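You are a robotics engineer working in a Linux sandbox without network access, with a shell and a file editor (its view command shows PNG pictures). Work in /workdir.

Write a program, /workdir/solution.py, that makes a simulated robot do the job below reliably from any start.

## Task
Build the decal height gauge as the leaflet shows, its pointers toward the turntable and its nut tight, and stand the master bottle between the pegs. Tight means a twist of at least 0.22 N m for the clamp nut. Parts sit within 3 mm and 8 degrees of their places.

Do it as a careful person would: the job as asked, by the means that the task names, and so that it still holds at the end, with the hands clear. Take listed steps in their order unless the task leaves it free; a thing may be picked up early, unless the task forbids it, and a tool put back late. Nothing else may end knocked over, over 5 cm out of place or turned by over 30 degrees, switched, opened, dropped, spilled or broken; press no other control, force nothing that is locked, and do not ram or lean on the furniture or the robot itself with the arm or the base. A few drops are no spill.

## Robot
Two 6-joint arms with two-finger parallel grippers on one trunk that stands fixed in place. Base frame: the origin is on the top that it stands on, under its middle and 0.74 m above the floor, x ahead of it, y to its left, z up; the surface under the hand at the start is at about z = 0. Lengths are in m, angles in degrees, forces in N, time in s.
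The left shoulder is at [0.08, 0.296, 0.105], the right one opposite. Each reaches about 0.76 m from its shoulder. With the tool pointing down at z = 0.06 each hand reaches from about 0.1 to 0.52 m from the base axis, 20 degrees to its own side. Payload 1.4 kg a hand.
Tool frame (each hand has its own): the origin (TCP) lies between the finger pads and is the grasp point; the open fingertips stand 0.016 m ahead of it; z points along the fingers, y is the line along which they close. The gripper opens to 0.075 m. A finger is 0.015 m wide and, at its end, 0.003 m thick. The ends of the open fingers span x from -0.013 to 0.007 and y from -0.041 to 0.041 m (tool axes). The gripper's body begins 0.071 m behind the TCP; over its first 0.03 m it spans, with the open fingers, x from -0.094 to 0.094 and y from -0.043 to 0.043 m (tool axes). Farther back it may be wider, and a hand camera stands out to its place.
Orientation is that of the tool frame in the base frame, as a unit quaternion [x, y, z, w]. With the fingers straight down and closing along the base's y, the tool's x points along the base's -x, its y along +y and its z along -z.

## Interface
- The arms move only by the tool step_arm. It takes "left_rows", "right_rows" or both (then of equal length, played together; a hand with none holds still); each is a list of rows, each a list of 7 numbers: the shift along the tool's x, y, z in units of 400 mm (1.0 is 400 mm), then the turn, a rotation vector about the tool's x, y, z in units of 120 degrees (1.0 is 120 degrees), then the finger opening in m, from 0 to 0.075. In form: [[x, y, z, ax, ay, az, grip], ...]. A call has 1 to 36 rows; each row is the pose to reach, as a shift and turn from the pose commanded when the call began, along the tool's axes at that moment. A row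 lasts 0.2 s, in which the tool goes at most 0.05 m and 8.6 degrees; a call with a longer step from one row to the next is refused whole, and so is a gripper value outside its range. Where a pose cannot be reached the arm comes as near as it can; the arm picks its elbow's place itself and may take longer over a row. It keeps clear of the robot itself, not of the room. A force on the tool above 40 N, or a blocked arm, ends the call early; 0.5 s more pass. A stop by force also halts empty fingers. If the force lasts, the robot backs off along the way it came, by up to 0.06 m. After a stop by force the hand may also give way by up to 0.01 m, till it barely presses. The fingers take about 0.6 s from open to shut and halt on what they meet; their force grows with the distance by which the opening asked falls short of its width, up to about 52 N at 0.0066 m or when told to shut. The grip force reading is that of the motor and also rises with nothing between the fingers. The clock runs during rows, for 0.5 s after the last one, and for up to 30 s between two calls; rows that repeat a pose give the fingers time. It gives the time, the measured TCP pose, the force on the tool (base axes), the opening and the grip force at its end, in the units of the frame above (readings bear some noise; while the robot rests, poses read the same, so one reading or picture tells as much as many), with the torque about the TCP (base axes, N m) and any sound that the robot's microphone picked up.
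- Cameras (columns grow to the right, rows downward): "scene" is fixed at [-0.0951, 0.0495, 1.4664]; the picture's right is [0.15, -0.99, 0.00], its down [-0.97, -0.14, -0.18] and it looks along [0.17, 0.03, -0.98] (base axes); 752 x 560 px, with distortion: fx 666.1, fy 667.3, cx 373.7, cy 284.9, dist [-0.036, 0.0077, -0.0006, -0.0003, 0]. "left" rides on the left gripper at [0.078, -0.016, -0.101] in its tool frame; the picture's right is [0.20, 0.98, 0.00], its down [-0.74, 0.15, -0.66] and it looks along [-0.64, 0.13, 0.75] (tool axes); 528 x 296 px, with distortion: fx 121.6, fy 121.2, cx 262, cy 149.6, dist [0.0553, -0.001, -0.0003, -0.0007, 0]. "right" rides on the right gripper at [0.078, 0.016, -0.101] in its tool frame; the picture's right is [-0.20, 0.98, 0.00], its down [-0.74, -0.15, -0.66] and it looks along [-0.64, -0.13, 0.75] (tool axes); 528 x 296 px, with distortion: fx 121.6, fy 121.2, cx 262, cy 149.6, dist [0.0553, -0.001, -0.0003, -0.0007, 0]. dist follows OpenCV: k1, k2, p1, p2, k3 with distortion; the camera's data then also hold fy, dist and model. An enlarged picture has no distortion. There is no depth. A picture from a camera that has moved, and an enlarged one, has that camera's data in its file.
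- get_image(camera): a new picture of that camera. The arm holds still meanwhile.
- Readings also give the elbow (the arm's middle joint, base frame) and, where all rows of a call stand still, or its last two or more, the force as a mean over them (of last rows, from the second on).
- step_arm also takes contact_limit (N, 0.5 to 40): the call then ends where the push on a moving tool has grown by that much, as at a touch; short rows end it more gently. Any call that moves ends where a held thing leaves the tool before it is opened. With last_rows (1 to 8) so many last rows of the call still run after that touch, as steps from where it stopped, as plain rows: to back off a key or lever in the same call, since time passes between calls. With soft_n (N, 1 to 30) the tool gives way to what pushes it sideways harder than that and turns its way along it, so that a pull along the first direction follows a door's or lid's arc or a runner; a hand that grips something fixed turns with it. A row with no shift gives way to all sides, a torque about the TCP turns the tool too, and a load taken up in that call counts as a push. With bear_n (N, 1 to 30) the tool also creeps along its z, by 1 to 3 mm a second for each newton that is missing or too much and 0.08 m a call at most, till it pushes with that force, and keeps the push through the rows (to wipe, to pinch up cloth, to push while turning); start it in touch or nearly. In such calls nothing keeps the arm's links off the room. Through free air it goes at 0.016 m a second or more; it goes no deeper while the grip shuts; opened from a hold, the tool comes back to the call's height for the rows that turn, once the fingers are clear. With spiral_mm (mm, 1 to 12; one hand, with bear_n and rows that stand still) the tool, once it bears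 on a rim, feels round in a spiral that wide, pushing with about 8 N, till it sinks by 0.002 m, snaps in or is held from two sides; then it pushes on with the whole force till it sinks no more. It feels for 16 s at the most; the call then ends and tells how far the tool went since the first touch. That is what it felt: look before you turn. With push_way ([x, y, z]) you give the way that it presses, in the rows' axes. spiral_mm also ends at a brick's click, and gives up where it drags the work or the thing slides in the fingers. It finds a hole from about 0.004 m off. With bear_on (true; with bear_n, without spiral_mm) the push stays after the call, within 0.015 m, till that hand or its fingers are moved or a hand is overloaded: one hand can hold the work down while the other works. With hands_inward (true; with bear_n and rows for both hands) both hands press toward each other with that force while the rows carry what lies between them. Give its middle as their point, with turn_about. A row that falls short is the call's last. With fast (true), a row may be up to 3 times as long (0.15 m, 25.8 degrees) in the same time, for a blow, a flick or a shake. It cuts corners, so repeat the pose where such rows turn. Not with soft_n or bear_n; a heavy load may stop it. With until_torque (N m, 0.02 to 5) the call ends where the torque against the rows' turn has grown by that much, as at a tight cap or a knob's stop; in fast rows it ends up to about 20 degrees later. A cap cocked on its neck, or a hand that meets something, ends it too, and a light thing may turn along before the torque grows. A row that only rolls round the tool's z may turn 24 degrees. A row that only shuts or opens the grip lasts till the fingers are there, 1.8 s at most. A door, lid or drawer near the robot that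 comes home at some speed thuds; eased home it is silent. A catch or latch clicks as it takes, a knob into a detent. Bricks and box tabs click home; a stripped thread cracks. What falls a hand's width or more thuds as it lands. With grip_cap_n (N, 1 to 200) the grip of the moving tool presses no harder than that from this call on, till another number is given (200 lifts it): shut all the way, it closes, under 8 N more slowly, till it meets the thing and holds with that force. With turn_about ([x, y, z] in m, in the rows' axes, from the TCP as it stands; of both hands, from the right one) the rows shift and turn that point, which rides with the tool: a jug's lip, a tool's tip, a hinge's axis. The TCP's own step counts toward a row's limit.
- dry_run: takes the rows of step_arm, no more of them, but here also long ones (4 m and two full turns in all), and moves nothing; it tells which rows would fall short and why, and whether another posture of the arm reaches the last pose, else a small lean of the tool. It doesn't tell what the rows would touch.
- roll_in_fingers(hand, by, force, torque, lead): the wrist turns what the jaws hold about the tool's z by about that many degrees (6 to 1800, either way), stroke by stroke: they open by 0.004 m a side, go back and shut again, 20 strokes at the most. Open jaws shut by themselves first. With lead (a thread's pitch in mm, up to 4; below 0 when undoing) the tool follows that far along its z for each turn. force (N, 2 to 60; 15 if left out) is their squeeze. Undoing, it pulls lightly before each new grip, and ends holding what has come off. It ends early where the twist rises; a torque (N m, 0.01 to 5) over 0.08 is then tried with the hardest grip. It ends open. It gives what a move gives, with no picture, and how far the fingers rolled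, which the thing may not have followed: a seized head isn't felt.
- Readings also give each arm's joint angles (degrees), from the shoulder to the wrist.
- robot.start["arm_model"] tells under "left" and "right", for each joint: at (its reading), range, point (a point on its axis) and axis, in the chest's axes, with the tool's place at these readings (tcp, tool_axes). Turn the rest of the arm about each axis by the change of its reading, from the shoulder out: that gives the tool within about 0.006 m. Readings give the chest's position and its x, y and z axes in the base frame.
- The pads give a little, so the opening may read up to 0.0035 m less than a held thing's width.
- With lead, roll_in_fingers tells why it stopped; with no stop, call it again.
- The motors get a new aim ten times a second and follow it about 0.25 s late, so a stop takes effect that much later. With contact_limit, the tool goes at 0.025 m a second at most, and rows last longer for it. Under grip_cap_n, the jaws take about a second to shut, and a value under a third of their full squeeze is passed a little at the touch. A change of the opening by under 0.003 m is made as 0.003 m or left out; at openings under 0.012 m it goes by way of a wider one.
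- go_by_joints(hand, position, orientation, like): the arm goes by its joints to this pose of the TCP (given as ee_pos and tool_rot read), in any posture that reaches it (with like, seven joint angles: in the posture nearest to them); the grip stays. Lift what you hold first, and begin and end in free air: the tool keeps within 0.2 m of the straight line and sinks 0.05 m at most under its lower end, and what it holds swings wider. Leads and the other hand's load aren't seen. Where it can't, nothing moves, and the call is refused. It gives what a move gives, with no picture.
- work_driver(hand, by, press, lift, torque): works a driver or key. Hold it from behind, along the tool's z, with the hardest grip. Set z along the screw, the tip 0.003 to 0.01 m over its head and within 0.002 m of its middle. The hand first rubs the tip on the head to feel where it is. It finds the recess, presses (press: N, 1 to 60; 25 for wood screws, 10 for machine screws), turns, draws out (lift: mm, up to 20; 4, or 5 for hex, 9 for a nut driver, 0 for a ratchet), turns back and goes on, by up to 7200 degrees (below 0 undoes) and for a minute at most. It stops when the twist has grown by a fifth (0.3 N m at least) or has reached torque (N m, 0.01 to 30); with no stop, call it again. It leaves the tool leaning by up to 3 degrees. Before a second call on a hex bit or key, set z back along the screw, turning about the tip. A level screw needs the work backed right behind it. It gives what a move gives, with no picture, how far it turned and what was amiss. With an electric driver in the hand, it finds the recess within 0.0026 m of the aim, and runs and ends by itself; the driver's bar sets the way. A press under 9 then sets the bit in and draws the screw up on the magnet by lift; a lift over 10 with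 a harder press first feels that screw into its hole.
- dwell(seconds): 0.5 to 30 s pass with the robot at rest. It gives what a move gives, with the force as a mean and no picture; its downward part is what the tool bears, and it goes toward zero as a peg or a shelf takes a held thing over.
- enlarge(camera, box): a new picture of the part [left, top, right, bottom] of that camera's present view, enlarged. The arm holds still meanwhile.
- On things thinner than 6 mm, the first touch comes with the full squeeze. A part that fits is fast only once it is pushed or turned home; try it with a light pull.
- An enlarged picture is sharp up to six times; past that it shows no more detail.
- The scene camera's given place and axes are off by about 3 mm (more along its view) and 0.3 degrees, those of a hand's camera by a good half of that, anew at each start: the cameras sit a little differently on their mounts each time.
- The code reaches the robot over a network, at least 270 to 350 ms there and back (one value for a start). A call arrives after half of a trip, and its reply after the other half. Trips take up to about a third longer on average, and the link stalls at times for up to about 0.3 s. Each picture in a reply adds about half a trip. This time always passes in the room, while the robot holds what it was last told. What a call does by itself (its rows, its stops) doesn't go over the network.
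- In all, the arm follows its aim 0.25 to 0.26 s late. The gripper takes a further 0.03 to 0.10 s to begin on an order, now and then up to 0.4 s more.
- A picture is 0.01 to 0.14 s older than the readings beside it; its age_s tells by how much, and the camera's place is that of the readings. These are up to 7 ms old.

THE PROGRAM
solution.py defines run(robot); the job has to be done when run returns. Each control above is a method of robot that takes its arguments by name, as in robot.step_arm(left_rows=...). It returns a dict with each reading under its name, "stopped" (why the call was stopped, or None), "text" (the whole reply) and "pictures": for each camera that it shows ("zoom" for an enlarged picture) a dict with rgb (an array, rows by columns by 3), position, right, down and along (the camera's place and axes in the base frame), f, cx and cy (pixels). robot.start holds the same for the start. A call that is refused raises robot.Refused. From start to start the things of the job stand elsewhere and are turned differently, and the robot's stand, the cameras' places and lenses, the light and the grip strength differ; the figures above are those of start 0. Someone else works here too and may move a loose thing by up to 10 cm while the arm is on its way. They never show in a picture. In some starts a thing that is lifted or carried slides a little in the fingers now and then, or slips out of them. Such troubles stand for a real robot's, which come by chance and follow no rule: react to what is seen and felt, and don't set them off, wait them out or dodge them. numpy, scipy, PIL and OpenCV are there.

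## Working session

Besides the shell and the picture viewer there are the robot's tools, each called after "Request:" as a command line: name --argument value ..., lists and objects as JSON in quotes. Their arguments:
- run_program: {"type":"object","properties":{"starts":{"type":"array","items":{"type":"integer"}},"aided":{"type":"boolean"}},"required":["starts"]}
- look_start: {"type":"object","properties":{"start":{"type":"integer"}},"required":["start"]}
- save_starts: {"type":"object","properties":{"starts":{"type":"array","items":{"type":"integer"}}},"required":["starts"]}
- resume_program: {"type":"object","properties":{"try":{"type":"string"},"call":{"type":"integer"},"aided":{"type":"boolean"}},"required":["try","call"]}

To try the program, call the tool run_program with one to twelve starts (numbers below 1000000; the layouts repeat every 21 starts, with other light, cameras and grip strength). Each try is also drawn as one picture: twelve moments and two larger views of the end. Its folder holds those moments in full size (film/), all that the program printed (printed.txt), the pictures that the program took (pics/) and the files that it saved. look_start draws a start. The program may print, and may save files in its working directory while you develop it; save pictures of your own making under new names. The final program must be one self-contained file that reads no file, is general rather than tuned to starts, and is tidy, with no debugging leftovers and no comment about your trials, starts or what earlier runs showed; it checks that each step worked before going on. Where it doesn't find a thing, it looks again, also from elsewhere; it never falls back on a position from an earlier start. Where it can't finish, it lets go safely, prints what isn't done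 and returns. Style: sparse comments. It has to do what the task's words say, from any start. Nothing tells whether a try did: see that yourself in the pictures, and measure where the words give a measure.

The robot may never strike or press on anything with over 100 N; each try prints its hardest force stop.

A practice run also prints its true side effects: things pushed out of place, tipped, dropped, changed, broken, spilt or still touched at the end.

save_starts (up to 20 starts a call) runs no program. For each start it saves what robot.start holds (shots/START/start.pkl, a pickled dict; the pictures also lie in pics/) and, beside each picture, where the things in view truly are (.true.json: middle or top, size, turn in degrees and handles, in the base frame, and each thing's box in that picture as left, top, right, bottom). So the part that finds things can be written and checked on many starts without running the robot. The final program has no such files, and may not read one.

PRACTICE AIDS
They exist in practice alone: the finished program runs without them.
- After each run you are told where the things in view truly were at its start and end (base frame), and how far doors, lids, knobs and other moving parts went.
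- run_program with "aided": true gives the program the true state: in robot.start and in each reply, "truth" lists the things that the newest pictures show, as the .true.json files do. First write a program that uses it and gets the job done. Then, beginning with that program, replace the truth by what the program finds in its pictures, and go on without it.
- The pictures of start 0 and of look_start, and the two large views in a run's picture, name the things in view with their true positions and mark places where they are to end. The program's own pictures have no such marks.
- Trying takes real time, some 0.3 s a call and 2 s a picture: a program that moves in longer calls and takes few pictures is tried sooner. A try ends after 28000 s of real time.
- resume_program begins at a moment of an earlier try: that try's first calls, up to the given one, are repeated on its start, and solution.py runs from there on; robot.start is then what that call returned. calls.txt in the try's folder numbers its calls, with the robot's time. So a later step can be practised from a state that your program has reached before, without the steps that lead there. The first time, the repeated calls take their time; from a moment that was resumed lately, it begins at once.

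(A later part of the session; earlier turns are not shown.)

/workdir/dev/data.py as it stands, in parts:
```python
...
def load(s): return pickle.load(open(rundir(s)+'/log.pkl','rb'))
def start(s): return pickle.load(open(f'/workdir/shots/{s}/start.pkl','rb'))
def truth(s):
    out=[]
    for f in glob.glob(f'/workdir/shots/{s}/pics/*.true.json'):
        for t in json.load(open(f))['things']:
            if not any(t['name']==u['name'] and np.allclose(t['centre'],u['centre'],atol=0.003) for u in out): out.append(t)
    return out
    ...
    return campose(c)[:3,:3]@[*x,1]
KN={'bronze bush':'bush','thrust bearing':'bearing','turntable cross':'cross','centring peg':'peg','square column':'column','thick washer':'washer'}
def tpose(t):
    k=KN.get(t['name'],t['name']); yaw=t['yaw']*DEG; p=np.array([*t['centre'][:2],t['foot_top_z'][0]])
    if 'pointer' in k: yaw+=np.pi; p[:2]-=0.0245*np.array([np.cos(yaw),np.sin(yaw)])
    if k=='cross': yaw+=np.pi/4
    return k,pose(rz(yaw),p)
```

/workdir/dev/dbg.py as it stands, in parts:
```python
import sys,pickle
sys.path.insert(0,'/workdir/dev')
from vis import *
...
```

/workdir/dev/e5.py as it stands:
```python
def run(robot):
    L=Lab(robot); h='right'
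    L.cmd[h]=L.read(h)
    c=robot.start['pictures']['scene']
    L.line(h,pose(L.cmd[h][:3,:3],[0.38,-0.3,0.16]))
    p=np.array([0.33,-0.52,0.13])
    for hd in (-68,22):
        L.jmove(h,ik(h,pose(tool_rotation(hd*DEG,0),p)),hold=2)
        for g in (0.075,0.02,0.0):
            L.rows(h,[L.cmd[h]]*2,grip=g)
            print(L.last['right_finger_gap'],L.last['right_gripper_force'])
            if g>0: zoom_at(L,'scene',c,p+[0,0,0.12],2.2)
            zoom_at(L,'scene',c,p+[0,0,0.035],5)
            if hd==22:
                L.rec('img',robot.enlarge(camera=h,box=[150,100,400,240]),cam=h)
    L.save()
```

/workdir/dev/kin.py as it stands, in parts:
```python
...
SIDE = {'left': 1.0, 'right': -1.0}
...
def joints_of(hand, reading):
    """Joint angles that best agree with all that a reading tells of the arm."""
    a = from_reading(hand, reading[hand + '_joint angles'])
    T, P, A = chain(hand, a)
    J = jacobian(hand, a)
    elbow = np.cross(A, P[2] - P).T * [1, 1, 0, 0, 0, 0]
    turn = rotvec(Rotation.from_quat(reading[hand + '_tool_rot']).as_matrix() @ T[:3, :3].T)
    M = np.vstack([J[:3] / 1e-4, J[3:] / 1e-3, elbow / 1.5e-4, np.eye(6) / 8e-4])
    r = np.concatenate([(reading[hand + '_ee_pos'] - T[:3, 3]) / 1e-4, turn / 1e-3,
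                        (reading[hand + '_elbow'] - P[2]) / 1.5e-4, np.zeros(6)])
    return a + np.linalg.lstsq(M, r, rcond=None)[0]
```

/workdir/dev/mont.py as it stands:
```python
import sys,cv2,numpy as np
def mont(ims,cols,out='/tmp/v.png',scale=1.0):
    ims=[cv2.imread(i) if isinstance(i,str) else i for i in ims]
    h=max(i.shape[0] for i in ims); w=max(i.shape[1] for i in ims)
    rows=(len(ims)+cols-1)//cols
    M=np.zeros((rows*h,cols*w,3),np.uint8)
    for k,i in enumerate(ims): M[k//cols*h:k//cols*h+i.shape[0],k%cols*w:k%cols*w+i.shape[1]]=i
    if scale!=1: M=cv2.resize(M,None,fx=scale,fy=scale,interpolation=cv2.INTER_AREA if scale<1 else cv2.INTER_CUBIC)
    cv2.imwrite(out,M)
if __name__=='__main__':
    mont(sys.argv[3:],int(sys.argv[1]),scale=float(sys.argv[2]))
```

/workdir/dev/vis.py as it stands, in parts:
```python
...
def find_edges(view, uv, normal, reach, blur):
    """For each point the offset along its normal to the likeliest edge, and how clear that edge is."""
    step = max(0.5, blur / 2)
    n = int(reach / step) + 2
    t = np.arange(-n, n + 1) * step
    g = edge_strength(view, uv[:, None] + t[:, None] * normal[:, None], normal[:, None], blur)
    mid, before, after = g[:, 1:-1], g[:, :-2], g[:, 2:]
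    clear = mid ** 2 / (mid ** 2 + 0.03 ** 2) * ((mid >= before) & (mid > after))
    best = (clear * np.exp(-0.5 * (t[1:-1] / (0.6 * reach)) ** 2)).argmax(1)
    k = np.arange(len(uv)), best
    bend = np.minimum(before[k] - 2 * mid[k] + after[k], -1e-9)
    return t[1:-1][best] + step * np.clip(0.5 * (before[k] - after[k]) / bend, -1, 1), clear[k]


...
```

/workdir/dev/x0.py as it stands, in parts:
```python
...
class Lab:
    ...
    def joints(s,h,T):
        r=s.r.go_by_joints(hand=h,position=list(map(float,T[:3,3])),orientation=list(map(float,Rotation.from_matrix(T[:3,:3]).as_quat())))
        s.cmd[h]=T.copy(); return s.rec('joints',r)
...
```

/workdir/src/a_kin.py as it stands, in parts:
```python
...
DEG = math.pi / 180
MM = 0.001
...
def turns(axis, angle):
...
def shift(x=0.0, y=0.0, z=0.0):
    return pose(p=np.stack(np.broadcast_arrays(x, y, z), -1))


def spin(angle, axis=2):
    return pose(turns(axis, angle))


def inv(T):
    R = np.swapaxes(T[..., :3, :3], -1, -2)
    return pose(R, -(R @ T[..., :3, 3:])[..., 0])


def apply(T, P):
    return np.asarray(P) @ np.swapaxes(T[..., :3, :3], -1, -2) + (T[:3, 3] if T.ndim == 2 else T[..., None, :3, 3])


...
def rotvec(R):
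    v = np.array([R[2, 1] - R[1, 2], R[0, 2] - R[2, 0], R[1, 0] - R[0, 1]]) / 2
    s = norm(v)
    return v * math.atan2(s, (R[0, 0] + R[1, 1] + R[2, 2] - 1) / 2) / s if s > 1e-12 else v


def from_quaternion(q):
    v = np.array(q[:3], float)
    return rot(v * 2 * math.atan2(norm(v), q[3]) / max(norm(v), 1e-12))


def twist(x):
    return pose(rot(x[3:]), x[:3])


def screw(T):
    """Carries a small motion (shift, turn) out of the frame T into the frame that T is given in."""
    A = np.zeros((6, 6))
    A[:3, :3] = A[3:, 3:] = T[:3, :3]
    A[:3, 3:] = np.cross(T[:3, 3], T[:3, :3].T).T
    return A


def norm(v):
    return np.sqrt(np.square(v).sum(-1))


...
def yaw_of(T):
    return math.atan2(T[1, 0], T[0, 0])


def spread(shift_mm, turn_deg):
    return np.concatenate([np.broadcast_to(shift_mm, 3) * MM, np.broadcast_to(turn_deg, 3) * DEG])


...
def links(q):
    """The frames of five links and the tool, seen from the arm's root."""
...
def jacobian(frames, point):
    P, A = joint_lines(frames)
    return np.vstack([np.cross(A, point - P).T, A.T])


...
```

View /tmp/v.png

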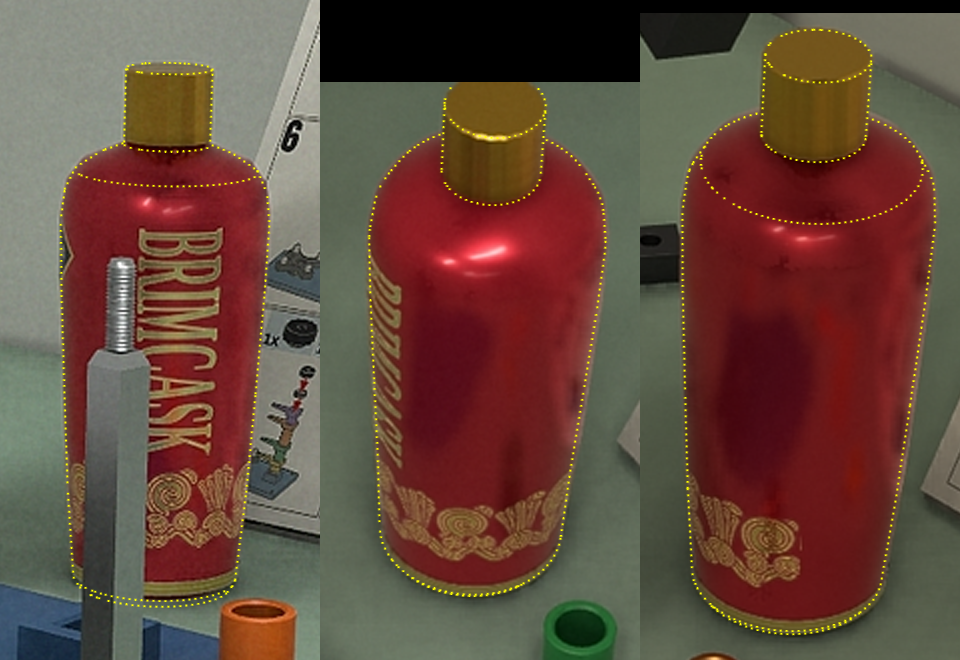

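```bash
cd /workdir/src; cat > b_shapes.py <<'EOF'
from a_kin import *
# ---
# Shapes, in mm. A part's origin is on its axis, at its foot.

def lathe(profile, n=32):
    """Faces swept by a (radius, height) outline that runs outward, upward, then inward; n = 4 gives a square."""
    angles = (np.arange(n + 1) + 0.5) * 2 * math.pi / n
    ring = np.stack([np.cos(angles), np.sin(angles)], 1) * (math.sqrt(2) if n == 4 else 1)
    faces = []
    for (r0, z0), (r1, z1) in zip(profile, profile[1:]):
        for u, v in zip(ring, ring[1:]):
            quad = [(*(v * r0), z0), (*(v * r1), z1), (*(u * r1), z1), (*(u * r0), z0)]
            faces.append(np.array(quad[:3] if r0 == 0 else quad[:2] + quad[3:] if r1 == 0 else quad))
    return faces


def tube(outer, inner, z0, z1, cut_out, cut_in, n=32):
    profile = [(inner + cut_in, z0), (outer - cut_out, z0), (outer, z0 + cut_out), (outer, z1 - cut_out),
               (outer - cut_out, z1), (inner + cut_in, z1), (inner, z1 - cut_in), (inner, z0 + cut_in),
               (inner + cut_in, z0)]
    return lathe([p for p, q in zip(profile, [None] + profile) if p != q], n)


def loft(rings):
    rings = [np.array(ring, float) for ring in rings]
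    walls = [np.array([a[i - 1], a[i], b[i], b[i - 1]]) for a, b in zip(rings, rings[1:]) for i in range(len(a))]
    return walls + [rings[-1], rings[0][::-1]]


def prism(outline, z0, z1):
    return loft([[(x, y, z) for x, y in outline] for z in (z0, z1)])


def block(x0, x1, y0, y1, z0, z1):
    return prism([(x0, y0), (x1, y0), (x1, y1), (x0, y1)], z0, z1)


def moved(faces, T):
    return [apply(T, f) for f in faces]


class Shape:
    """Faces that hide what lies behind them, edges that may show in a picture, and points spread over the skin."""

    def __init__(self, *bodies, marks=()):
        triangles, edges = [], []
        for k, faces in enumerate(bodies + tuple(marks)):
            shared = {}
            for f in faces:
                normal = np.cross(f, np.roll(f, -1, 0)).sum(0)
                if k < len(bodies):
                    triangles += [f[[0, i, i + 1]] for i in range(1, len(f) - 1)]
                corners = [tuple(p) for p in np.round(f, 3) + 0.0]
                for a, b in zip(corners, corners[1:] + corners[:1]):
                    shared.setdefault((min(a, b), max(a, b)), []).append(normal / norm(normal))
            edges += [[a, b, *n] for (a, b), n in shared.items() if len(n) == 2 and n[0] @ n[1] < 0.9999]
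        edges = np.array(edges)
        self.triangles = V = np.array(triangles) * MM
        self.a, self.b, self.n0, self.n1 = edges[:, 0] * MM, edges[:, 1] * MM, edges[:, 2], edges[:, 3]
        self.bend = np.arccos(np.clip((self.n0 * self.n1).sum(1), -1, 1))
        self.low, self.high = V.min((0, 1)), V.max((0, 1))
        self.middle = (self.low + self.high) / 2
        self.radius = norm(V - self.middle).max()
        area = np.cross(V[:, 1] - V[:, 0], V[:, 2] - V[:, 0])
        dice = np.random.default_rng(0)
        k = np.searchsorted(np.cumsum(norm(area)), (np.arange(240) + 0.5) / 240 * norm(area).sum())
        self.skin = (V[k] * dice.dirichlet([2, 2, 2], len(k))[..., None]).sum(1)
        self.skin_normals = area[k] / norm(area[k])[:, None]


def box(x0, x1, y0, y1, z0, z1):
    return (x0 + x1) / 2, (y0 + y1) / 2, (z0 + z1) / 2, (x1 - x0) / 2, (y1 - y0) / 2, (z1 - z0) / 2, 0


def drum(r, z0, z1, x=0):
    return x, 0, (z0 + z1) / 2, r, r, (z1 - z0) / 2, 1


class Kind:
    """A sort of thing: its look, its rough solids, its symmetry (0 folds: round), how it may rest and be gripped."""

    def __init__(self, shape, colour, solids, folds=0, two_sided=False, rests=(), width=0, grips=(), floor=0):
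        self.shape, self.colour, self.folds, self.two_sided = shape, colour, folds, two_sided
        self.solids = np.array(solids, float) * ([MM] * 6 + [1])
        self.height = shape.high[2]
        self.rests = [np.eye(4)] + [shift(z=z * MM) @ spin(tip * DEG, axis) @ shift(z=-at * MM)
                                    for axis, tip, at, z in rests]
        self.width, self.grips, self.floor = width * MM, np.array(grips, float) * MM, floor * MM


def ring(colour, outer, inner, height, cut_out=0.5, cut_in=1.0):
    return Kind(Shape(tube(outer, inner, 0, height, cut_out, cut_in)), colour, [drum(outer, 0, height)], 0, True,
                [(1, 90, height / 2, outer)], 2 * outer, [(0, min(height - 6, 0.65 * height), 0)])


SPINDLE, SOCKET, PEG_CIRCLE = 40, -68, 43
SPACERS = {'yellow': 16, 'green': 28, 'orange': 46, 'purple': 20}
QUARTERS = spin(np.arange(4) * math.pi / 2)


def make_kinds():
    screw_head = lathe([(0, 0), (4.2, 0), (4.2, 0.3), (0, 0.31)], 16)
    plate = Shape(block(-110, 110, -70, 70, 0, 10),
                  moved(lathe([(0, 0), (6, 0), (6, 30), (4, 32), (0, 32)], 24), shift(SPINDLE)),
                  moved(tube(18, 8.4, -2, 31, 0, 1.5, 4), shift(SOCKET)),
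                  marks=[moved(screw_head, shift(x, y, 10)) for x in (-98, 98) for y in (-58, 58)])
    hole = moved(lathe([(5.8, 14), (4.9, 14.01), (4.3, 13.4), (4.3, 12)], 16), shift(PEG_CIRCLE))
    cross = Shape(tube(23, 10.4, 0, 14, 0, 1), *[moved(block(15, 55, -11, 11, 0, 14), T) for T in QUARTERS],
                  marks=[moved(hole, T) for T in QUARTERS])
    peg = Shape(lathe([(0, 0), (3, 0), (4, 1), (4, 11), (7, 11), (7, 22.6), (4.5, 27), (0, 27)], 24))
    column = Shape(lathe([(0, 0), (6.8, 0), (8, 1.2), (8, 20)], 4), lathe([(0, 19), (15, 19), (15, 24), (0, 24)]),
                   lathe([(6, 23), (6, 177), (4, 181), (0, 181)], 4),
                   lathe([(4, 180), (4, 204.8), (2.8, 206), (0, 206)], 24))
    pointer = Shape(tube(15, 6.35, 0, 12, 0, 1.5, 4), prism([(14, -8.2), (54, -3), (64, 0), (54, 3), (14, 8.2)], 3, 9))
    nut = Shape(lathe([(4, 0), (12, 0), (12, 8), (17.6, 8), (17.6, 21), (4, 21), (4, 0)]))
    bottle = Shape(lathe([(0, 0), (31.5, 0), (33.3, 3), (35.6, 40), (39.7, 120), (40.6, 148), (39.3, 160), (35.3, 168),
                          (31, 171.7), (26, 174.3), (16.6, 178.3), (16.6, 207.5), (0, 207.5)], 40))
    leaflet = Shape(loft([[(x, 0, 0), (x, -2, 0), (x, -139, 269), (x, -137, 270)] for x in (-208, 208)]))
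    kinds = {
        'plate': Kind(plate, 'blue', [box(-110, 110, -70, 70, 0, 10), drum(6, 0, 32, SPINDLE),
                                      box(SOCKET - 18, SOCKET + 18, -18, 18, 0, 31)], 1),
        'leaflet': Kind(leaflet, 'paper', [box(-208, 208, -190, -z * 137 / 270, z, z + 15) for z in range(0, 270, 15)], 1),
        'rack': Kind(Shape(block(-95, 95, -20, 20, 0, 14)), 'wood', [box(-95, 95, -20, 20, 0, 14)], 2),
        'holder': Kind(Shape(block(-40, 40, -25, 25, 0, 5), tube(20, 8.4, -2, 26, 0, 1.5, 4)), 'wood',
                       [box(-40, 40, -25, 25, 0, 6), box(-20, 20, -20, 20, 0, 26)], 2),
        'bottle': Kind(bottle, 'red', [drum(36, 0, 45), drum(40.6, 45, 168), drum(33, 168, 176), drum(16.6, 176, 208)],
                       rests=[(1, 87.1, 100, 38.6)], width=33, grips=[(0, 190, 0)], floor=179),
        'bush': ring('bronze', 10, 6.4, 22, 0.8, 0.8),
        'bearing': ring('steel', 22, 10.4, 11),
        'cross': Kind(cross, 'black', [drum(23, 0, 14), box(-55, 55, -11, 11, 0, 14), box(-11, 11, -55, 55, 0, 14)], 4,
                      width=22, grips=[(39, 7, 0), (-39, 7, 0)]),
        'peg': Kind(peg, 'white', [drum(4, 0, 11), drum(7, 11, 27)], rests=[(1, 90, 13.5, 7), (1, 180, 0, 27)],
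                    width=14, grips=[(0, 18, 0)], floor=11),
        'column': Kind(column, 'steel', [box(-8, 8, -8, 8, 0, 19), drum(15, 19, 24), box(-6, 6, -6, 6, 24, 181),
                                         drum(4, 181, 206)], 4, rests=[(1, 93.3, 103, 10.3)], width=12,
                       grips=[(0, 163, 0), (0, 140, 0), (0, 110, 0)]),
        'washer': ring('steel', 15, 4.6, 9),
        'nut': Kind(nut, 'black', [drum(12, 0, 8), drum(18, 8, 21)], rests=[(1, 180, 0, 21), (1, 90, 10, 17.6)],
                    width=36, grips=[(0, 15, 0)], floor=6)}
    for colour, height in SPACERS.items():
        kinds[colour + ' spacer'] = ring(colour, 13, 9.05, height)
        kinds[colour + ' pointer'] = Kind(pointer, colour, [box(-15, 15, -15, 15, 0, 12), box(15, 40, -8, 8, 3, 9),
                                                            box(40, 64, -5, 5, 3, 9)], 1, True, [(0, 90, 6, 15)],
                                          30, [(0, 6, 0), (0, 6, 180)])
    return kinds


KINDS = make_kinds()

# Cuts through a finger, in the tool's frame: z, from x, to x, inner y, outer y.
FINGER = np.array([(-61, -88, 8, 2, 24), (-42, -62, 8, 2, 21), (-22, -38, 7.5, 0.7, 12), (0, -15, 7, 0, 6),
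                   (16, -3, 6.5, 0, 3)])
FINGER_RINGS = np.array([[(x0, y0, z), (x1, y0, z), (x1, y1, z), (x0, y1, z)] for z, x0, x1, y0, y1 in FINGER])
FINGERS = {side: Shape(loft(FINGER_RINGS[:, ::side] * [1, side, 1])) for side in (1, -1)}
PALM = Shape(block(-95, 8, -43, 43, -85, -59))
EOF
cat > c_vision.py <<'EOF'
from b_shapes import *
# ---
# Pictures, and fitting shapes to what they show. Here a shape's pose T is given in the camera's frame.

def sample(image, uv):
    uv = np.asarray(uv, np.float32)
    values = cv2.remap(image, uv.reshape(len(uv), -1, 2), None, cv2.INTER_LINEAR, borderMode=cv2.BORDER_REPLICATE)
    return values.reshape(uv.shape[:-1] + image.shape[2:])


def hidden(X, shape, T):
    """Which of the points lie behind the shape."""
    out = np.zeros(len(X), bool)
    middle, depth = apply(T, shape.middle), norm(X)
    along = X @ middle / depth
    near = np.flatnonzero((middle @ middle - along ** 2 < shape.radius ** 2) & (along - shape.radius < depth))
    if len(near):
        V = apply(T, shape.triangles)
        sides = np.cross(V, np.roll(V, -1, 1))
        normal = sides.sum(1)
        offset = (normal * V[:, 0]).sum(1)
        front = offset < 0
        P = X[near] * (1 - 0.6 * MM / depth[near, None])
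        hit = P @ normal[front].T < offset[front]
        for k in range(3):
            hit &= P @ sides[front, k].T <= 0
        out[near] = hit.any(1)
    return out


class Screens:
    """All that may stand between the camera and a shape: other shapes and balls."""

    def __init__(self, shapes, centres, radii):
        self.shapes, self.centres, self.radii = shapes, centres, radii
        self.middles = np.array([apply(T, shape.middle) for shape, T in shapes]).reshape(-1, 3)
        self.sizes = np.array([shape.radius for shape, T in shapes])

    @staticmethod
    def crossed(X, centres, radii):
        depth = norm(X)[:, None]
        along = np.clip(X @ centres.T / depth, 0, depth)
        return np.square(centres).sum(1) - 2 * along * (X @ centres.T / depth) + along ** 2 < radii ** 2

    def hide(self, X):
        out = self.crossed(X, self.centres, self.radii).any(1)
        for k in np.flatnonzero(self.crossed(X, self.middles, self.sizes).any(0)):
            out[~out] = hidden(X[~out], *self.shapes[k])
        return out


# The logarithms of red, green and blue, less those of the bench top, as tint (red - green, blue - green) and shade.
COLOURS = {}


class View:
    """An enlarged picture."""

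    def __init__(self, picture, camera):
        self.camera, self.f, self.rgb = camera, float(picture['f']), picture['rgb']
        self.centre = np.array([picture['cx'], picture['cy']], float)
        self.size = np.array(self.rgb.shape[1::-1])
        self.cache = {}

    def pixels(self, X):
        return X[..., :2] / np.maximum(X[..., 2:], MM) * self.f + self.centre

    def rays(self, uv):
        return np.concatenate([(uv - self.centre) / self.f, np.ones(uv.shape[:-1] + (1,))], -1)

    def shows(self, X):
        uv = self.pixels(X)
        return ((uv > 2) & (uv < self.size - 3)).all(-1) & (X[..., 2] > 0.01)

    def logs(self, blur):
        return np.log(cv2.GaussianBlur(self.rgb.astype(np.float32), (0, 0), blur) + 30)

    def slopes(self, blur):
        if blur not in self.cache:
            image = self.logs(blur)
            self.cache[blur] = [cv2.Sobel(image, cv2.CV_32F, *d, scale=blur / 8) for d in ((1, 0), (0, 1))]
        return self.cache[blur]

    def edge_maps(self):
        """For each of twelve directions, how clearly an edge runs across it at each pixel."""
        if 'edges' not in self.cache:
            gx, gy = self.slopes(1.5)
            xx, xy, yy = (cv2.transform(a * b, np.ones((1, 3))) for a, b in ((gx, gx), (gx, gy), (gy, gy)))
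            self.cache['edges'] = []
            for a in np.arange(12) * math.pi / 12:
                c, s = math.cos(a), math.sin(a)
                across = np.maximum(c * c * xx + 2 * c * s * xy + s * s * yy, 0)
                g = np.maximum(np.sqrt(across) - 1.5 * np.sqrt(np.maximum(xx + yy - across, 0)), 0)
                self.cache['edges'].append(g / (g + 0.05))
        return self.cache['edges']

    def edge_offsets(self, uv, normal, reach):
        """For each point the offset along its normal to the likeliest edge, and how clear that edge is."""
        blur = 0.8 if reach < 3.5 else 1.5
        step = max(0.5, blur / 2)
        t = np.arange(-int(reach / step) - 2, int(reach / step) + 3) * step
        gx, gy = (sample(g, uv[:, None] + t[:, None] * normal[:, None]) for g in self.slopes(blur))
        nx, ny = normal.T[:, :, None, None]
        g = np.maximum(norm(gx * nx + gy * ny) - norm(gx * ny - gy * nx), 0)
        before, mid, after = g[:, :-2], g[:, 1:-1], g[:, 2:]
        clear = mid ** 2 / (mid ** 2 + 0.03 ** 2) * ((mid >= before) & (mid > after))
        best = (clear * np.exp(-0.5 * (t[1:-1] / (0.6 * reach)) ** 2)).argmax(1)
        k = np.arange(len(uv)), best
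        bend = np.minimum(before[k] - 2 * mid[k] + after[k], -1e-9)
        return t[1:-1][best] + step * np.clip(0.5 * (before[k] - after[k]) / bend, -1, 1), clear[k]

    def shift_scores(self, uv, normal, weight, reach):
        """The mean edge strength under the points for every shift of them by up to so many pixels."""
        maps, total = self.edge_maps(), np.zeros((2 * reach + 1, 2 * reach + 1), np.float32)
        bins = np.round(np.arctan2(normal[:, 1], normal[:, 0]) / (math.pi / 12)).astype(int) % 12
        for (u, v), k, w in zip(np.round(uv).astype(int).tolist(), bins.tolist(), weight.tolist()):
            u0, v0 = max(u - reach, 0), max(v - reach, 0)
            patch = maps[k][v0:max(v + reach + 1, 0), u0:max(u + reach + 1, 0)]
            du, dv = u0 - u + reach, v0 - v + reach
            total[dv:dv + patch.shape[0], du:du + patch.shape[1]] += w * patch
        return total / weight.sum()


class Outline:
    """Points along those edges of a shape that a view should show."""

    def __init__(self, view, shape, T, screens):
        self.view = view
        eye = inv(T)[:3, 3]
        f0, f1 = ((eye - shape.a) * shape.n0).sum(1) > 0, ((eye - shape.a) * shape.n1).sum(1) > 0
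        A, B = apply(T, shape.a), apply(T, shape.b)
        rim = f0 != f1
        keep = np.flatnonzero((rim | (f0 & (shape.bend > 0.5))) & (np.maximum(A[:, 2], B[:, 2]) > 0.01))
        ends = np.cumsum(np.minimum(norm(view.pixels(A[keep]) - view.pixels(B[keep])), 1500))
        s = np.arange(1.25, ends[-1] if len(keep) else 0, 2.5)
        i = np.searchsorted(ends, s)
        e = keep[i]
        way = shape.b[e] - shape.a[e]
        P = shape.b[e] - way * ((ends[i] - s) / np.diff(ends, prepend=0)[i])[:, None]
        X = apply(T, P)
        ok = np.flatnonzero(view.shows(X))
        framed = len(ok) / max(len(X), 1)
        ok = ok[::len(ok) // 500 + 1]
        ok = ok[~hidden(X[ok], shape, T)]
        count = len(ok)
        ok = ok[~screens.hide(X[ok])]
        self.share = framed * len(ok) / max(count, 1)
        self.P, self.way = P[ok], way[ok] / norm(way[ok])[:, None]
        self.weight = np.where(rim[e], 1.0, np.where(shape.bend[e] > 1.2, 0.6, 0.3))[ok]

    def project(self, T):
        """The points' pixels, their normals, and how the pixels move with a small motion of the shape."""
        X = apply(T, self.P)
        uv = self.view.pixels(X)
        G = (T[:2, :3] - (X[:, :2] / X[:, 2:])[..., None] * T[2, :3]) * (self.view.f / X[:, 2, None, None])
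        t = (G @ self.way[..., None])[..., 0]
        normal = np.stack([t[:, 1], -t[:, 0]], 1) / (norm(t)[:, None] + 1e-12)
        return uv, normal, np.concatenate([G, np.cross(self.P[:, None], G)], 2)


Fit = namedtuple('Fit', 'motion information score share')
FEW = 16


def rough_fit(outline, T, C):
    """The small motion that lays the outline best on the picture's edges, by trying shifts of it."""
    view = outline.view
    uv, normal, F = outline.project(T)
    mean = F.mean(0)
    warp = (normal[:, None] @ (F - mean))[:, 0]
    values, vectors = np.linalg.eig(C @ warp.T @ warp / len(warp))
    size, way = math.sqrt(max(values.real.max(), 0)), vectors[:, values.real.argmax()].real
    way = way * size / (math.sqrt(np.square(warp @ way).mean()) + 1e-12)
    rest = C - np.outer(way, way)
    shifts = mean @ rest @ mean.T + np.eye(2)
    reach = int(min(3 * math.sqrt(shifts.diagonal().max()) + 1, 90))
    grid = np.stack(np.meshgrid(*[np.arange(-reach, reach + 1)] * 2), -1)
    unlikely = (grid @ np.linalg.inv(shifts) * grid).sum(-1)
    tries, few = [], slice(None, None, len(uv) // 150 + 1)
    count = min(int(size / 1.2), 6)
    for amount in np.arange(-count, count + 1) * 2.5 / (count + 0.5):
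        uv, normal, F = outline.project(T @ twist(way * amount))
        scores = view.shift_scores(uv[few], normal[few], outline.weight[few], reach) - 0.008 * (unlikely + amount ** 2)
        tries.append((scores.max(), amount, tuple(grid.reshape(-1, 2)[scores.argmax()])))
    score, amount, best = max(tries)
    return way * amount + rest @ mean.T @ np.linalg.solve(shifts - 0.9 * np.eye(2), best)


def fit(view, shape, T, C, screens):
    """Fits a shape whose pose is known up to a small motion of covariance C; None where too little of it shows."""
    outline = Outline(view, shape, T, screens)
    if len(outline.P) < FEW:
        return None
    uv, normal, F = outline.project(T)
    doubt = math.sqrt((F @ C * F).sum(2).mean())
    motion = rough_fit(outline, T, C) if doubt > 1.5 else np.zeros(6)
    slack = max(1.2, 0.35 * MM * view.f / norm(apply(T, shape.middle)))
    for k, reach in enumerate((7, 5, 3.4, 2.6, 2.2, 2.2) if doubt > 1.5 else (3.4, 2.6, 2.2)):
        if doubt > 1.5 and k in (0, 3):
            outline = Outline(view, shape, T @ twist(motion), screens)
            if len(outline.P) < FEW:
                return None
        uv, normal, F = outline.project(T @ twist(motion))
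        J = (normal[:, None] @ F)[:, 0]
        offset, clear = view.edge_offsets(uv, normal, max(reach, 1.3 * slack))
        weight = clear * outline.weight * min(1.0, 80 / len(J)) / (0.35 * reach) ** 2
        start = motion
        for scale in (0.5, 0.35, 0.25):
            miss = offset - J @ (motion - start)
            w = weight / (1 + (miss / (scale * reach)) ** 2) ** 2
            H = J.T @ (J * w[:, None])
            motion = C @ np.linalg.solve(np.eye(6) + H @ C, J.T @ (w * offset) + H @ start)
    return Fit(motion, H, float(np.average(clear * (np.abs(miss) < slack), weights=outline.weight)), outline.share)
EOF
python -c "
import time; t=time.time()
from c_vision import *
print(time.time()-t, {k:len(v.shape.triangles) for k,v in KINDS.items()})
for k,v in KINDS.items():
    V=v.shape.triangles; print(k, round(np.einsum('ij,ij->',V[:,0],np.cross(V[:,1],V[:,2]))/6*1e6,1),end='; ')
for s in FINGERS.values():
    V=s.triangles; print(round(np.einsum('ij,ij->',V[:,0],np.cross(V[:,1],V[:,2]))/6*1e6,1))
"
```

```text
0.409271240234375 {'plate': 204, 'leaflet': 12, 'rack': 12, 'holder': 60, 'bottle': 880, 'bush': 512, 'bearing': 512, 'cross': 432, 'peg': 288, 'column': 288, 'washer': 512, 'nut': 384, 'yellow spacer': 512, 'yellow pointer': 64, 'green spacer': 512, 'green pointer': 64, 'orange spacer': 512, 'orange pointer': 64, 'purple spacer': 512, 'purple pointer': 64}
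plate 344.8; leaflet -252.7; rack 106.4; holder 56.7; bottle 788.8; bush 4.0; bearing 12.8; cross 67.6; peg 2.8; column 34.8; washer 5.7; nut 15.1; yellow spacer 4.3; yellow pointer 11.6; green spacer 7.5; green pointer 11.6; orange spacer 12.4; orange pointer 11.6; purple spacer 5.4; purple pointer 11.6; 58.1
58.1
```

```bash
cd /workdir/src; sed -i 's/for x in (-208, 208)\]))/for x in (208, -208)]))/' b_shapes.py
cat > d_model.py <<'EOF'
from c_vision import *
# ---
# What is believed about the robot and the things. One Kalman filter holds small corrections to all of it.
# Each locate() gives a pose in the base frame and the matrix that turns the corrections into its motion.

class Belief:
    SIZE = 260

    def __init__(self):
        self.x, self.P, self.used = np.zeros(self.SIZE), np.zeros((self.SIZE, self.SIZE)), 0

    def add(self, sigma):
        part = slice(self.used, self.used + len(sigma))
        self.used = part.stop
        self.fade(part, sigma, 0)
        return part

    def fade(self, part, sigma, keep):
        self.x[part] *= keep
        self.P[part] *= keep
        self.P[:, part] *= keep
        self.P[part, part] += (1 - keep ** 2) * np.diag(np.square(sigma))

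    def update(self, A, C, found):
        """Takes in a fit of the motion A x, whose covariance before it, with noise, was C."""
        PA = self.P @ A.T
        self.x += PA @ np.linalg.solve(C, found.motion)
        self.P -= PA @ np.linalg.solve(np.eye(6) + found.information @ C, found.information) @ PA.T
        self.P = (self.P + self.P.T) / 2


class Frame:
    """A pose within a parent frame, with a correction about a pivot along the parent's axes."""

    def __init__(self, belief, parent, T, sigma):
        self.belief, self.part = belief, belief.add(sigma)
        self.attach(parent, T, sigma)

    def attach(self, parent, T, sigma, pivot=None):
        self.parent, self.pivot = parent, pose(p=T[:3, 3] if pivot is None else pivot)
        self.rest = inv(self.pivot) @ T
        self.belief.fade(self.part, sigma, 0)

    @property
    def local(self):
        return self.pivot @ twist(self.belief.x[self.part]) @ self.rest

    @property
    def pose(self):
        return self.parent.pose @ self.local if self.parent else self.local

    def locate(self):
        T, S = self.parent.locate() if self.parent else (np.eye(4), np.zeros((6, Belief.SIZE)))
        S[:, self.part] = screw(T @ self.pivot @ pose(p=self.belief.x[self.part][:3]))
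        return T @ self.local, S


class Thing(Frame):
    def __init__(self, belief, name, kind):
        super().__init__(belief, None, np.eye(4), np.zeros(6))
        self.name, self.kind = name, KINDS[kind]
        self.known = self.placed = False
        self.misses = 0

    @property
    def middle(self):
        return apply(self.pose, self.kind.shape.middle)


class Camera(Frame):
    def __init__(self, belief, name, parent, picture, tool, sigma):
        U, _, V = np.linalg.svd(np.array([picture['right'], picture['down'], picture['along']], float).T)
        super().__init__(belief, parent, inv(tool) @ pose(U @ V, picture['position']), sigma)
        self.name, self.size = name, np.array(picture['rgb'].shape[1::-1])
        self.focal = np.array([picture['f'], picture.get('fy', picture['f'])])
        self.centre, self.lens = np.array([picture['cx'], picture['cy']]), picture.get('dist', (0, 0))
        self.bench = None

    def box(self, point, zoom):
        """The part of the picture, enlarged by zoom, that has the point as near its middle as may be."""
        X = apply(inv(self.pose), point)
        x = X[:2] / max(X[2], 0.3 * norm(X))
        uv = x * (1 + self.lens[0] * (x @ x) + self.lens[1] * (x @ x) ** 2) * self.focal + self.centre
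        half = self.size / zoom / 2
        uv = np.clip(uv, half, self.size - half)
        return [*(uv - half), *(uv + half)]


def row_of_balls(link, a, b, radius, count):
    return [(link, *p, radius) for p in np.linspace(a, b, count)]


def arm_balls(side):
    """Balls that fill the arm, but for its fingers: link, centre and radius."""
    lens = (87, -19 * side, -112)
    balls = [(0, 0, 0, -75, 46), (0, 20, 0, -12, 56), (2, 0, 0, 0, 58), (2, 25, 0, 55, 56), (3, 0, 0, 0, 46),
             (3, 38, 0, 40, 40), (3, 74, 0, 62, 45), (5, *lens, 19)]
    balls += row_of_balls(1, (0, 0, 45), (0, 0, 225), 44, 6) + row_of_balls(2, (70, 0, 60), (210, 0, 60), 42, 5)
    balls += row_of_balls(4, (-12, 0, 0), (66, 0, 0), 33, 4) + row_of_balls(5, (-8, 0, -123), lens, 8, 9)[:-1]
    for y in (-34, -17, 0, 17, 34):
        balls += row_of_balls(5, (-86, y, -71), (-1, y, -71), 14, 6)
    return np.array(balls)


def finger_points():
    corners = FINGER_RINGS[:, [0, 1, 2, 3, 0]]
    points = []
    for z in (16, 12, 7, 2, -4, -11, -19, -28, -38, -49, -60):
        ring_ = np.array([[np.interp(z, FINGER[:, 0], corners[:, i, k]) for k in range(3)] for i in range(5)])
        for a, b in zip(ring_, ring_[1:]):
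            points += list(np.linspace(a, b, int(norm(b - a) / (6 + (16 - z) / 5)) + 1, endpoint=False))
    return np.array(points) * MM


FINGER_POINTS = finger_points()
POST = np.array(row_of_balls(0, (0, 0, 110), (-157, 0, 547), 27, 16) + [(0, -150, 0, 610, 45), (0, -120, 0, 680, 85),
                                                                        (0, 0, 0, 70, 50), (0, 0, 0, 20, 58)])[:, 1:] * MM


class ArmModel:
    """An arm as it truly stands: its readings, corrected for its mounting, joint offsets, play and sag."""
    DRIFT = np.array([0.1, 0.1, 0.12, 0.15, 0.15, 0.2]) * DEG

    def __init__(self, belief, hand, start):
        self.belief, self.hand, self.side = belief, hand, SIDE[hand]
        self.low = np.array([-160.5 - 12.5 * self.side, -88, -88, -88, -88, -118]) * DEG
        self.high = np.array([160.5 - 12.5 * self.side, 118, 85, 88, 88, 118]) * DEG
        self.origin = shift(0.06, 0.3 * self.side, 0.105)
        self.root = Frame(belief, None, self.origin, spread(4, 1.0))
        self.zeros = belief.add(np.array([0.3, 1.3, 1.3, 1.5, 1.5, 1.5]) * DEG)
        self.play = belief.add(np.array([0.15, 0.1, 0.1, 0.15, 0.2, 0.3]) * DEG)
        self.sag = belief.add(np.array([0, 0.1, 0.15, 0.4, 0.5, 0]) * DEG)
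        self.drift = belief.add(self.DRIFT)
        self.q, self.lean, self.payload, self.cached = self.joints_of(start), np.zeros(6), 0.0, None
        self.gap = start[hand + '_finger_gap']
        self.camera = Camera(belief, hand, self, start['pictures'][hand], self.read_pose(start),
                             spread((2, 2, 4), 0.25))
        self.fingers = Frame(belief, self, np.eye(4), spread((0.5, 0.1, 0.5), 0.1))
        balls = arm_balls(self.side)
        self.ball_links, self.ball_places, self.radii = balls[:, 0].astype(int), balls[:, 1:4] * MM, balls[:, 4] * MM

    def read_pose(self, reply):
        return pose(from_quaternion(reply[self.hand + '_tool_rot']), reply[self.hand + '_ee_pos'])

    def joints_of(self, reply):
        """The joint angles that best agree with all that a reply tells of the arm."""
        r, s = reply[self.hand + '_joint angles'], self.side
        q = np.array([-s * r[0], r[1], r[3] - 90, r[4], s * (r[5] - 90), -s * r[6]]) * DEG
        frames, T = self.origin @ links(q), self.read_pose(reply)
        J, elbow = jacobian(frames, frames[5, :3, 3]), jacobian(frames, frames[2, :3, 3])[:3] * [1, 1, 0, 0, 0, 0]
        miss = np.concatenate([T[:3, 3] - frames[5, :3, 3], rotvec(T[:3, :3] @ frames[5, :3, :3].T),
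                               reply[self.hand + '_elbow'] - frames[2, :3, 3], np.zeros(6)])
        weight = 1 / np.repeat([1e-4, 1e-3, 1.5e-4, 8e-4], [3, 3, 3, 6])
        return q + np.linalg.lstsq(np.vstack([J, elbow, np.eye(6)]) * weight[:, None], miss * weight, rcond=None)[0]

    def kept(self, q):
        return 0.97 * math.exp(-norm(q - self.q) / (25 * DEG))

    def take_reading(self, reply):
        q = self.joints_of(reply)
        if norm(q - self.q) > 0.1 * DEG:
            self.belief.fade(self.drift, self.DRIFT, self.kept(q))
        self.q, self.gap = q, reply[self.hand + '_finger_gap']

    def loads(self, q):
        """The moments of the arm's weight about its joints."""
        frames = links(q)
        centres = frames[2, :3, 3], frames[3, :3, 3], apply(frames[5], (-0.04, 0, -0.11)), frames[5, :3, 3]
        return sum(-weight * jacobian(frames, centre)[2] * (np.arange(6) <= last) for centre, weight, last
                   in zip(centres, (10, 7, 10, self.payload), (1, 2, 5, 5)))

    def offsets(self, q, lean, kept=1.0):
        x = self.belief.x
        return x[self.zeros] + x[self.play] * lean + x[self.sag] * self.loads(q) + x[self.drift] * kept

    @property
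    def frames(self):
        key = self.q.tobytes(), self.lean.tobytes(), self.belief.x.tobytes()
        if self.cached is None or self.cached[0] != key:
            self.cached = key, self.root.pose @ links(self.q + self.offsets(self.q, self.lean)), self.loads(self.q)
        return self.cached[1]

    @property
    def pose(self):
        return self.frames[5]

    def locate(self):
        S, J = self.root.locate()[1], jacobian(self.frames, np.zeros(3))
        S[:, self.zeros] = S[:, self.drift] = J
        S[:, self.play], S[:, self.sag] = J * self.lean, J * self.cached[2]
        return self.pose, S

    def balls(self, frames):
        T = frames[..., self.ball_links, :3, :]
        return (T[..., :3] @ self.ball_places[..., None])[..., 0] + T[..., 3]

    def finger_poses(self):
        return [(FINGERS[side], self.fingers.pose @ shift(y=side * self.gap / 2)) for side in (1, -1)]
EOF
cat > e_sight.py <<'EOF'
from d_model import *
# ---
STACK = [f'{colour} {part}' for colour in SPACERS for part in ('spacer', 'pointer')]
PEGS = [f'peg {k + 1}' for k in range(4)]
ORDER = ['bush', 'bearing', 'cross', *PEGS, 'column', *STACK, 'washer', 'nut', 'bottle']
FIXTURES = ['plate', 'leaflet', 'rack', 'holder']
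BENCH = np.array([(-0.6, -0.44), (0.61, 0.37)])  # Its top, seen from the plate that is screwed to it.


class Sight:
    """Finds things in pictures and keeps track of them."""

    def __init__(self, robot, make_arm):
        self.robot, self.belief = robot, Belief()
        self.arms = [make_arm(self.belief, hand, robot.start) for hand in SIDE]
        self.scene = Camera(self.belief, 'scene', None, robot.start['pictures']['scene'], np.eye(4),
                            spread((3, 3, 6), 0.3))
        self.things = {name: Thing(self.belief, name, name.rstrip(' 1234')) for name in FIXTURES + ORDER}
        self.plate = self.things['plate']

    def known(self):
        return [thing for thing in self.things.values() if thing.known]

    def screens(self, view, but=None, posed=None):
        shapes = [(thing.kind.shape, thing.pose) for thing in self.known() if thing is not but and not thing.misses]
        balls = [POST]
        for arm in self.arms:
            own = arm.camera is view.camera
            shapes += [pair for pair in arm.finger_poses() if pair[0] is not but or not own] + [(PALM, arm.pose)] * own
            balls.append(np.c_[arm.balls(arm.frames), arm.radii][(arm.ball_links < 5) | (not own)])
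        balls, eye = np.concatenate(balls), inv(view.camera.pose)
        return Screens([(shape, eye @ T) for shape, T in shapes], apply(eye, balls[:, :3]), balls[:, 3])

    def measure(self, view, shape, T, S, screens, doubt=np.zeros((6, 6))):
        """Fits a shape that stands at T; gives the fit with what the filter needs to take it in."""
        eye, S_eye = view.camera.locate()
        A = screw(inv(T)) @ (S - S_eye)
        T = inv(eye) @ T
        ray = apply(T, shape.middle)
        grain = 1 / (2 * shape.radius * view.f / norm(ray))
        noise = np.diag(np.square(spread(0.08 + 0.15 * norm(ray) / view.f / MM, 0.1 + 0.5 * grain / DEG)))
        noise[:3, :3] += np.outer(*[ray @ T[:3, :3] * (0.5 * grain + 0.001)] * 2)
        about = screw(pose(p=shape.middle))
        C = A @ self.belief.P @ A.T + about @ noise @ about.T + doubt
        return fit(view, shape, T, C, screens), A, C

    def track(self, view, thing):
        """Corrects the belief by what the view shows of a thing. True if seen, False if it should be and is not."""
        shape, (T, S) = thing.kind.shape, thing.locate()
        X = apply(inv(view.camera.pose) @ T, shape.skin)
        if not view.shows(X).any() or shape.radius * view.f / norm(X.mean(0)) < 9:
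            return None
        found, A, C = self.measure(view, shape, T, S, self.screens(view, thing))
        view.cache[thing.name] = found
        if found is None or found.share < 0.25:
            return None
        if found.score < 0.42:
            return False if found.share > 0.7 and found.score < 0.3 else None
        self.belief.update(A, C, found)
        return True
EOF
cat > ../dev/t.py <<'EOF'
import sys,pickle,glob,json,time,types
sys.path.insert(0,'/workdir/src'); sys.path.insert(0,'/workdir/dev')
from mont import mont
import importlib
_last=sorted(glob.glob('/workdir/src/[a-z]_*.py'))[-1].split('/')[-1][:-3]
globals().update({k:v for k,v in vars(importlib.import_module(_last)).items() if not k.startswith('__')})
np.set_printoptions(precision=2,suppress=True,linewidth=190)
LAY=list(range(15))+[36,16,38,18,19,20]
def load(s): return pickle.load(open(f'/workdir/runs/{"009" if s<=10 else "010"}_start{s}/log.pkl','rb'))
def start(s): return pickle.load(open(f'/workdir/shots/{s}/start.pkl','rb'))
KN={'bronze bush':'bush','thrust bearing':'bearing','turntable cross':'cross','centring peg':'peg','square column':'column','thick washer':'washer'}
def truth(s):
    out=[]
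    for f in sorted(glob.glob(f'/workdir/shots/{s}/pics/*.true.json')):
        for t in json.load(open(f))['things']:
            if not any(t['name']==u['name'] and np.allclose(t['centre'],u['centre'],atol=0.003) for u in out): out.append(t)
    res={}; n=0
    for t in out:
        k=KN.get(t['name'],t['name']); yaw=t['yaw']*DEG; p=np.array([*t['centre'][:2],t['foot_top_z'][0]]); T=None
        if 'pointer' in k: yaw+=np.pi; p[:2]-=0.0245*np.array([np.cos(yaw),np.sin(yaw)])
        if k=='cross': yaw+=np.pi/4
        if k not in KINDS: continue
        T=pose(turns(2,yaw),p)
        if t['tilt']>30: T=shift(*p[:2],0)@spin(yaw)@KINDS[k].rests[1]
        if k=='peg': n+=1; k=f'peg {n}'
        res[k]=T
    return res
def plate_of(s):
    P={0:(0.295,0.2255,90),5:(0.37,-0.005,180),8:(0.195,0.23,90),18:(0.188,-0.124,135)}
    for k in (1,9,13,14,36,38): P[k]=(0.295,0.23,90)
    for k in (7,11,12,16,19): P[k]=(0.295,-0.17,90)
    for k in (2,3,4,6,10,20): P[k]=(0.371,0.1656,45)
    x,y,a=P[s]; return pose(turns(2,a*DEG),(x,y,0))
def overlay(W,view,s=1,balls=False,names=False):
    im=cv2.resize(np.ascontiguousarray(view.rgb[...,::-1]),None,fx=s,fy=s,interpolation=cv2.INTER_CUBIC); eye=inv(view.camera.pose)
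    items=[(t.kind.shape,t.pose,t) for t in W.known()]
    for a in W.arms: items+=[(sh,T,sh) for sh,T in a.finger_poses() if a.camera is view.camera]
    for sh,T,t in items:
        o=Outline(view,sh,eye@T,W.screens(view,t))
        for p in view.pixels(apply(eye@T,o.P)): cv2.circle(im,tuple(np.round(((p+0.5)*s-0.5)*16).astype(int).tolist()),8,(0,255,255),-1,cv2.LINE_AA,4)
        if names and len(o.P) and hasattr(t,'name'): cv2.putText(im,t.name,tuple((view.pixels(apply(eye@T,sh.middle))*s+[8,0]).astype(int).tolist()),0,0.4,(255,255,255),1,cv2.LINE_AA)
    if balls:
        sc=W.screens(view)
        for c,r in zip(sc.centres,sc.radii):
            if c[2]>0.1: cv2.circle(im,tuple((view.pixels(c)*s).astype(int).tolist()),int(r/c[2]*view.f*s),(255,0,255),1,cv2.LINE_AA)
    return im
def views_of(W,l):
    for a in W.arms: a.take_reading(l[0]['r'])
    cams={'scene':W.scene,'left':W.arms[0].camera,'right':W.arms[1].camera}
    return [View(e['r']['pictures']['zoom'],cams[e['cam']]) for e in l[2:]]
EOF
cd ../dev; cat > colours.py <<'EOF'
from t import *
rows={}; t0=time.time()
for s in LAY:
    W=Sight(types.SimpleNamespace(start=start(s)),ArmModel); V=views_of(W,load(s)); P=plate_of(s)
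    tr=truth(s); tr.update(plate=P,rack=P@shift(0.3055,-0.085),holder=P@shift(-0.15,-0.125))
    for n,T in tr.items():
        W.things[n].attach(None,T,spread((.7,.7,.2),(.2,.2,1))); W.things[n].known=True
    W.things['leaflet'].attach(None,P@shift(-0.128,-0.237),spread((30,30,.2),(.2,.2,2))); W.things['leaflet'].known=True
    for cam in (W.scene,W.arms[0].camera,W.arms[1].camera):
        vs=[v for v in V if v.camera is cam]; acc=[]; ben=[]
        for v in vs:
            for t in W.known():
                if W.track(v,t):
                    T=inv(cam.pose)@t.pose; X=apply(T,t.kind.shape.skin); ok=v.shows(X)&((t.kind.shape.skin_normals@T[:3,:3].T*X).sum(1)<-0.3*norm(X))
                    ok[ok]=~W.screens(v,t).hide(X[ok])
                    if ok.sum()>10 and t.kind.shape.radius*v.f/norm(X.mean(0))>10: acc.append((t,sample(v.logs(1.0),v.pixels(X[ok])[None])[0],v.cache[t.name].score))
            g=np.stack(np.meshgrid(np.linspace(-.55,.55,40),np.linspace(-.2,.33,20),[0]),-1).reshape(-1,3); X=apply(inv(cam.pose)@P,g); X=X[v.shows(X)]
            if len(X): X=X[~W.screens(v).hide(X)]
            if len(X): ben.append(sample(v.logs(1.0),v.pixels(X)[None])[0])
        if not ben: continue
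        b=np.median(np.concatenate(ben),0); rows.setdefault('bench',[]).append((s,cam.name,b,np.concatenate(ben)[::5],0))
        for t,L,sc in acc: rows.setdefault(t.name.rstrip(' 1234'),[]).append((s,cam.name,b,L,sc))
    print(s,(inv(P)@W.things['leaflet'].pose)[:2,3]*1000,round(yaw_of(inv(P)@W.things['leaflet'].pose)/DEG,1),[np.exp(r[2]).round()-30 for r in rows['bench'] if r[0]==s],round(time.time()-t0))
    if s in (11,19): 
        for k in (1,4): cv2.imwrite(f'/tmp/o{s}_{k}.png',overlay(W,V[k],1,True))
pickle.dump(rows,open('colours.pkl','wb'))
EOF
python colours.py; python mont.py 2 1 /tmp/o11_1.png /tmp/o11_4.png /tmp/o19_1.png /tmp/o19_4.png
```

```text
0 [-187.19 -238.38] 3.9 [array([133., 143., 115.], dtype=float32), array([101., 112.,  93.], dtype=float32), array([131., 146., 116.], dtype=float32)] 1
1 [-135.95 -225.3 ] 0.6 [array([109., 129., 111.], dtype=float32), array([ 98., 110.,  94.], dtype=float32), array([ 96., 108.,  90.], dtype=float32)] 1
2 [-137.84 -247.45] 0.1 [array([129., 136., 107.], dtype=float32), array([111., 121., 100.], dtype=float32), array([120., 127., 100.], dtype=float32)] 2
3 [-161.08 -237.29] 1.4 [array([ 98., 118.,  98.], dtype=float32), array([88., 96., 77.], dtype=float32), array([110.,  99.,  76.], dtype=float32)] 2
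4 [-116.41 -245.42] 1.1 [array([120., 138., 115.], dtype=float32), array([111., 133., 112.], dtype=float32), array([ 93., 105.,  88.], dtype=float32)] 3
5 [-135.91 -251.77] -1.4 [array([113., 124., 101.], dtype=float32), array([142., 155., 132.], dtype=float32), array([135., 147., 118.], dtype=float32)] 4
6 [-156.79 -258.6 ] 3.9 [array([134., 145., 125.], dtype=float32), array([133., 148., 126.], dtype=float32), array([135., 131., 110.], dtype=float32)] 4
7 [-130.72 -228.91] -3.5 [array([ 91., 111.,  99.], dtype=float32), array([ 95., 110.,  94.], dtype=float32), array([118., 138., 122.], dtype=float32)] 5
8 [-126.09 -239.24] 0.1 [array([112., 125., 104.], dtype=float32), array([ 96., 107.,  88.], dtype=float32)] 5
9 [-154.44 -249.5 ] 0.2 [array([110., 118.,  97.], dtype=float32), array([103., 111.,  91.], dtype=float32), array([110., 117.,  93.], dtype=float32)] 6
10 [-168.32 -240.86] -0.2 [array([124., 143., 120.], dtype=float32), array([111., 131., 111.], dtype=float32), array([110., 102.,  84.], dtype=float32)] 6
11 [-138.63 -232.76] -2.9 [array([136., 157., 136.], dtype=float32), array([101., 113.,  95.], dtype=float32), array([121., 140., 121.], dtype=float32)] 7
12 [-137.07 -248.8 ] -0.6 [array([145., 165., 143.], dtype=float32), array([125., 146., 122.], dtype=float32), array([135., 155., 137.], dtype=float32)] 8
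13 [-123.79 -248.26] -0.1 [array([131., 151., 134.], dtype=float32), array([125., 152., 138.], dtype=float32), array([110., 129., 129.], dtype=float32)] 8
14 [-113.54 -236.77] -1.9 [array([199., 209., 170.], dtype=float32), array([100., 110.,  92.], dtype=float32), array([102., 115.,  95.], dtype=float32)] 9
36 [-196.02 -220.95] -1.2 [array([110., 113.,  90.], dtype=float32), array([100., 107.,  87.], dtype=float32), array([101., 106.,  86.], dtype=float32)] 9
16 [-167.54 -238.08] 1.0 [array([100., 113.,  98.], dtype=float32), array([90., 99., 82.], dtype=float32), array([133., 157., 140.], dtype=float32)] 10
38 [-130.12 -241.69] -0.5 [array([103., 112.,  93.], dtype=float32), array([ 93., 105.,  88.], dtype=float32), array([ 95., 109.,  90.], dtype=float32)] 10
18 [-130.97 -242.52] -1.2 [array([135., 163., 144.], dtype=float32), array([135., 139., 124.], dtype=float32), array([143., 166., 150.], dtype=float32)] 11
19 [-185.83 -236.63] 1.2 [array([115., 127., 102.], dtype=float32), array([116., 127., 101.], dtype=float32), array([133., 147., 118.], dtype=float32)] 11
20 [-127.1  -249.52] 0.2 [array([107., 123., 105.], dtype=float32), array([105., 122., 102.], dtype=float32), array([100., 102.,  87.], dtype=float32)] 12
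```

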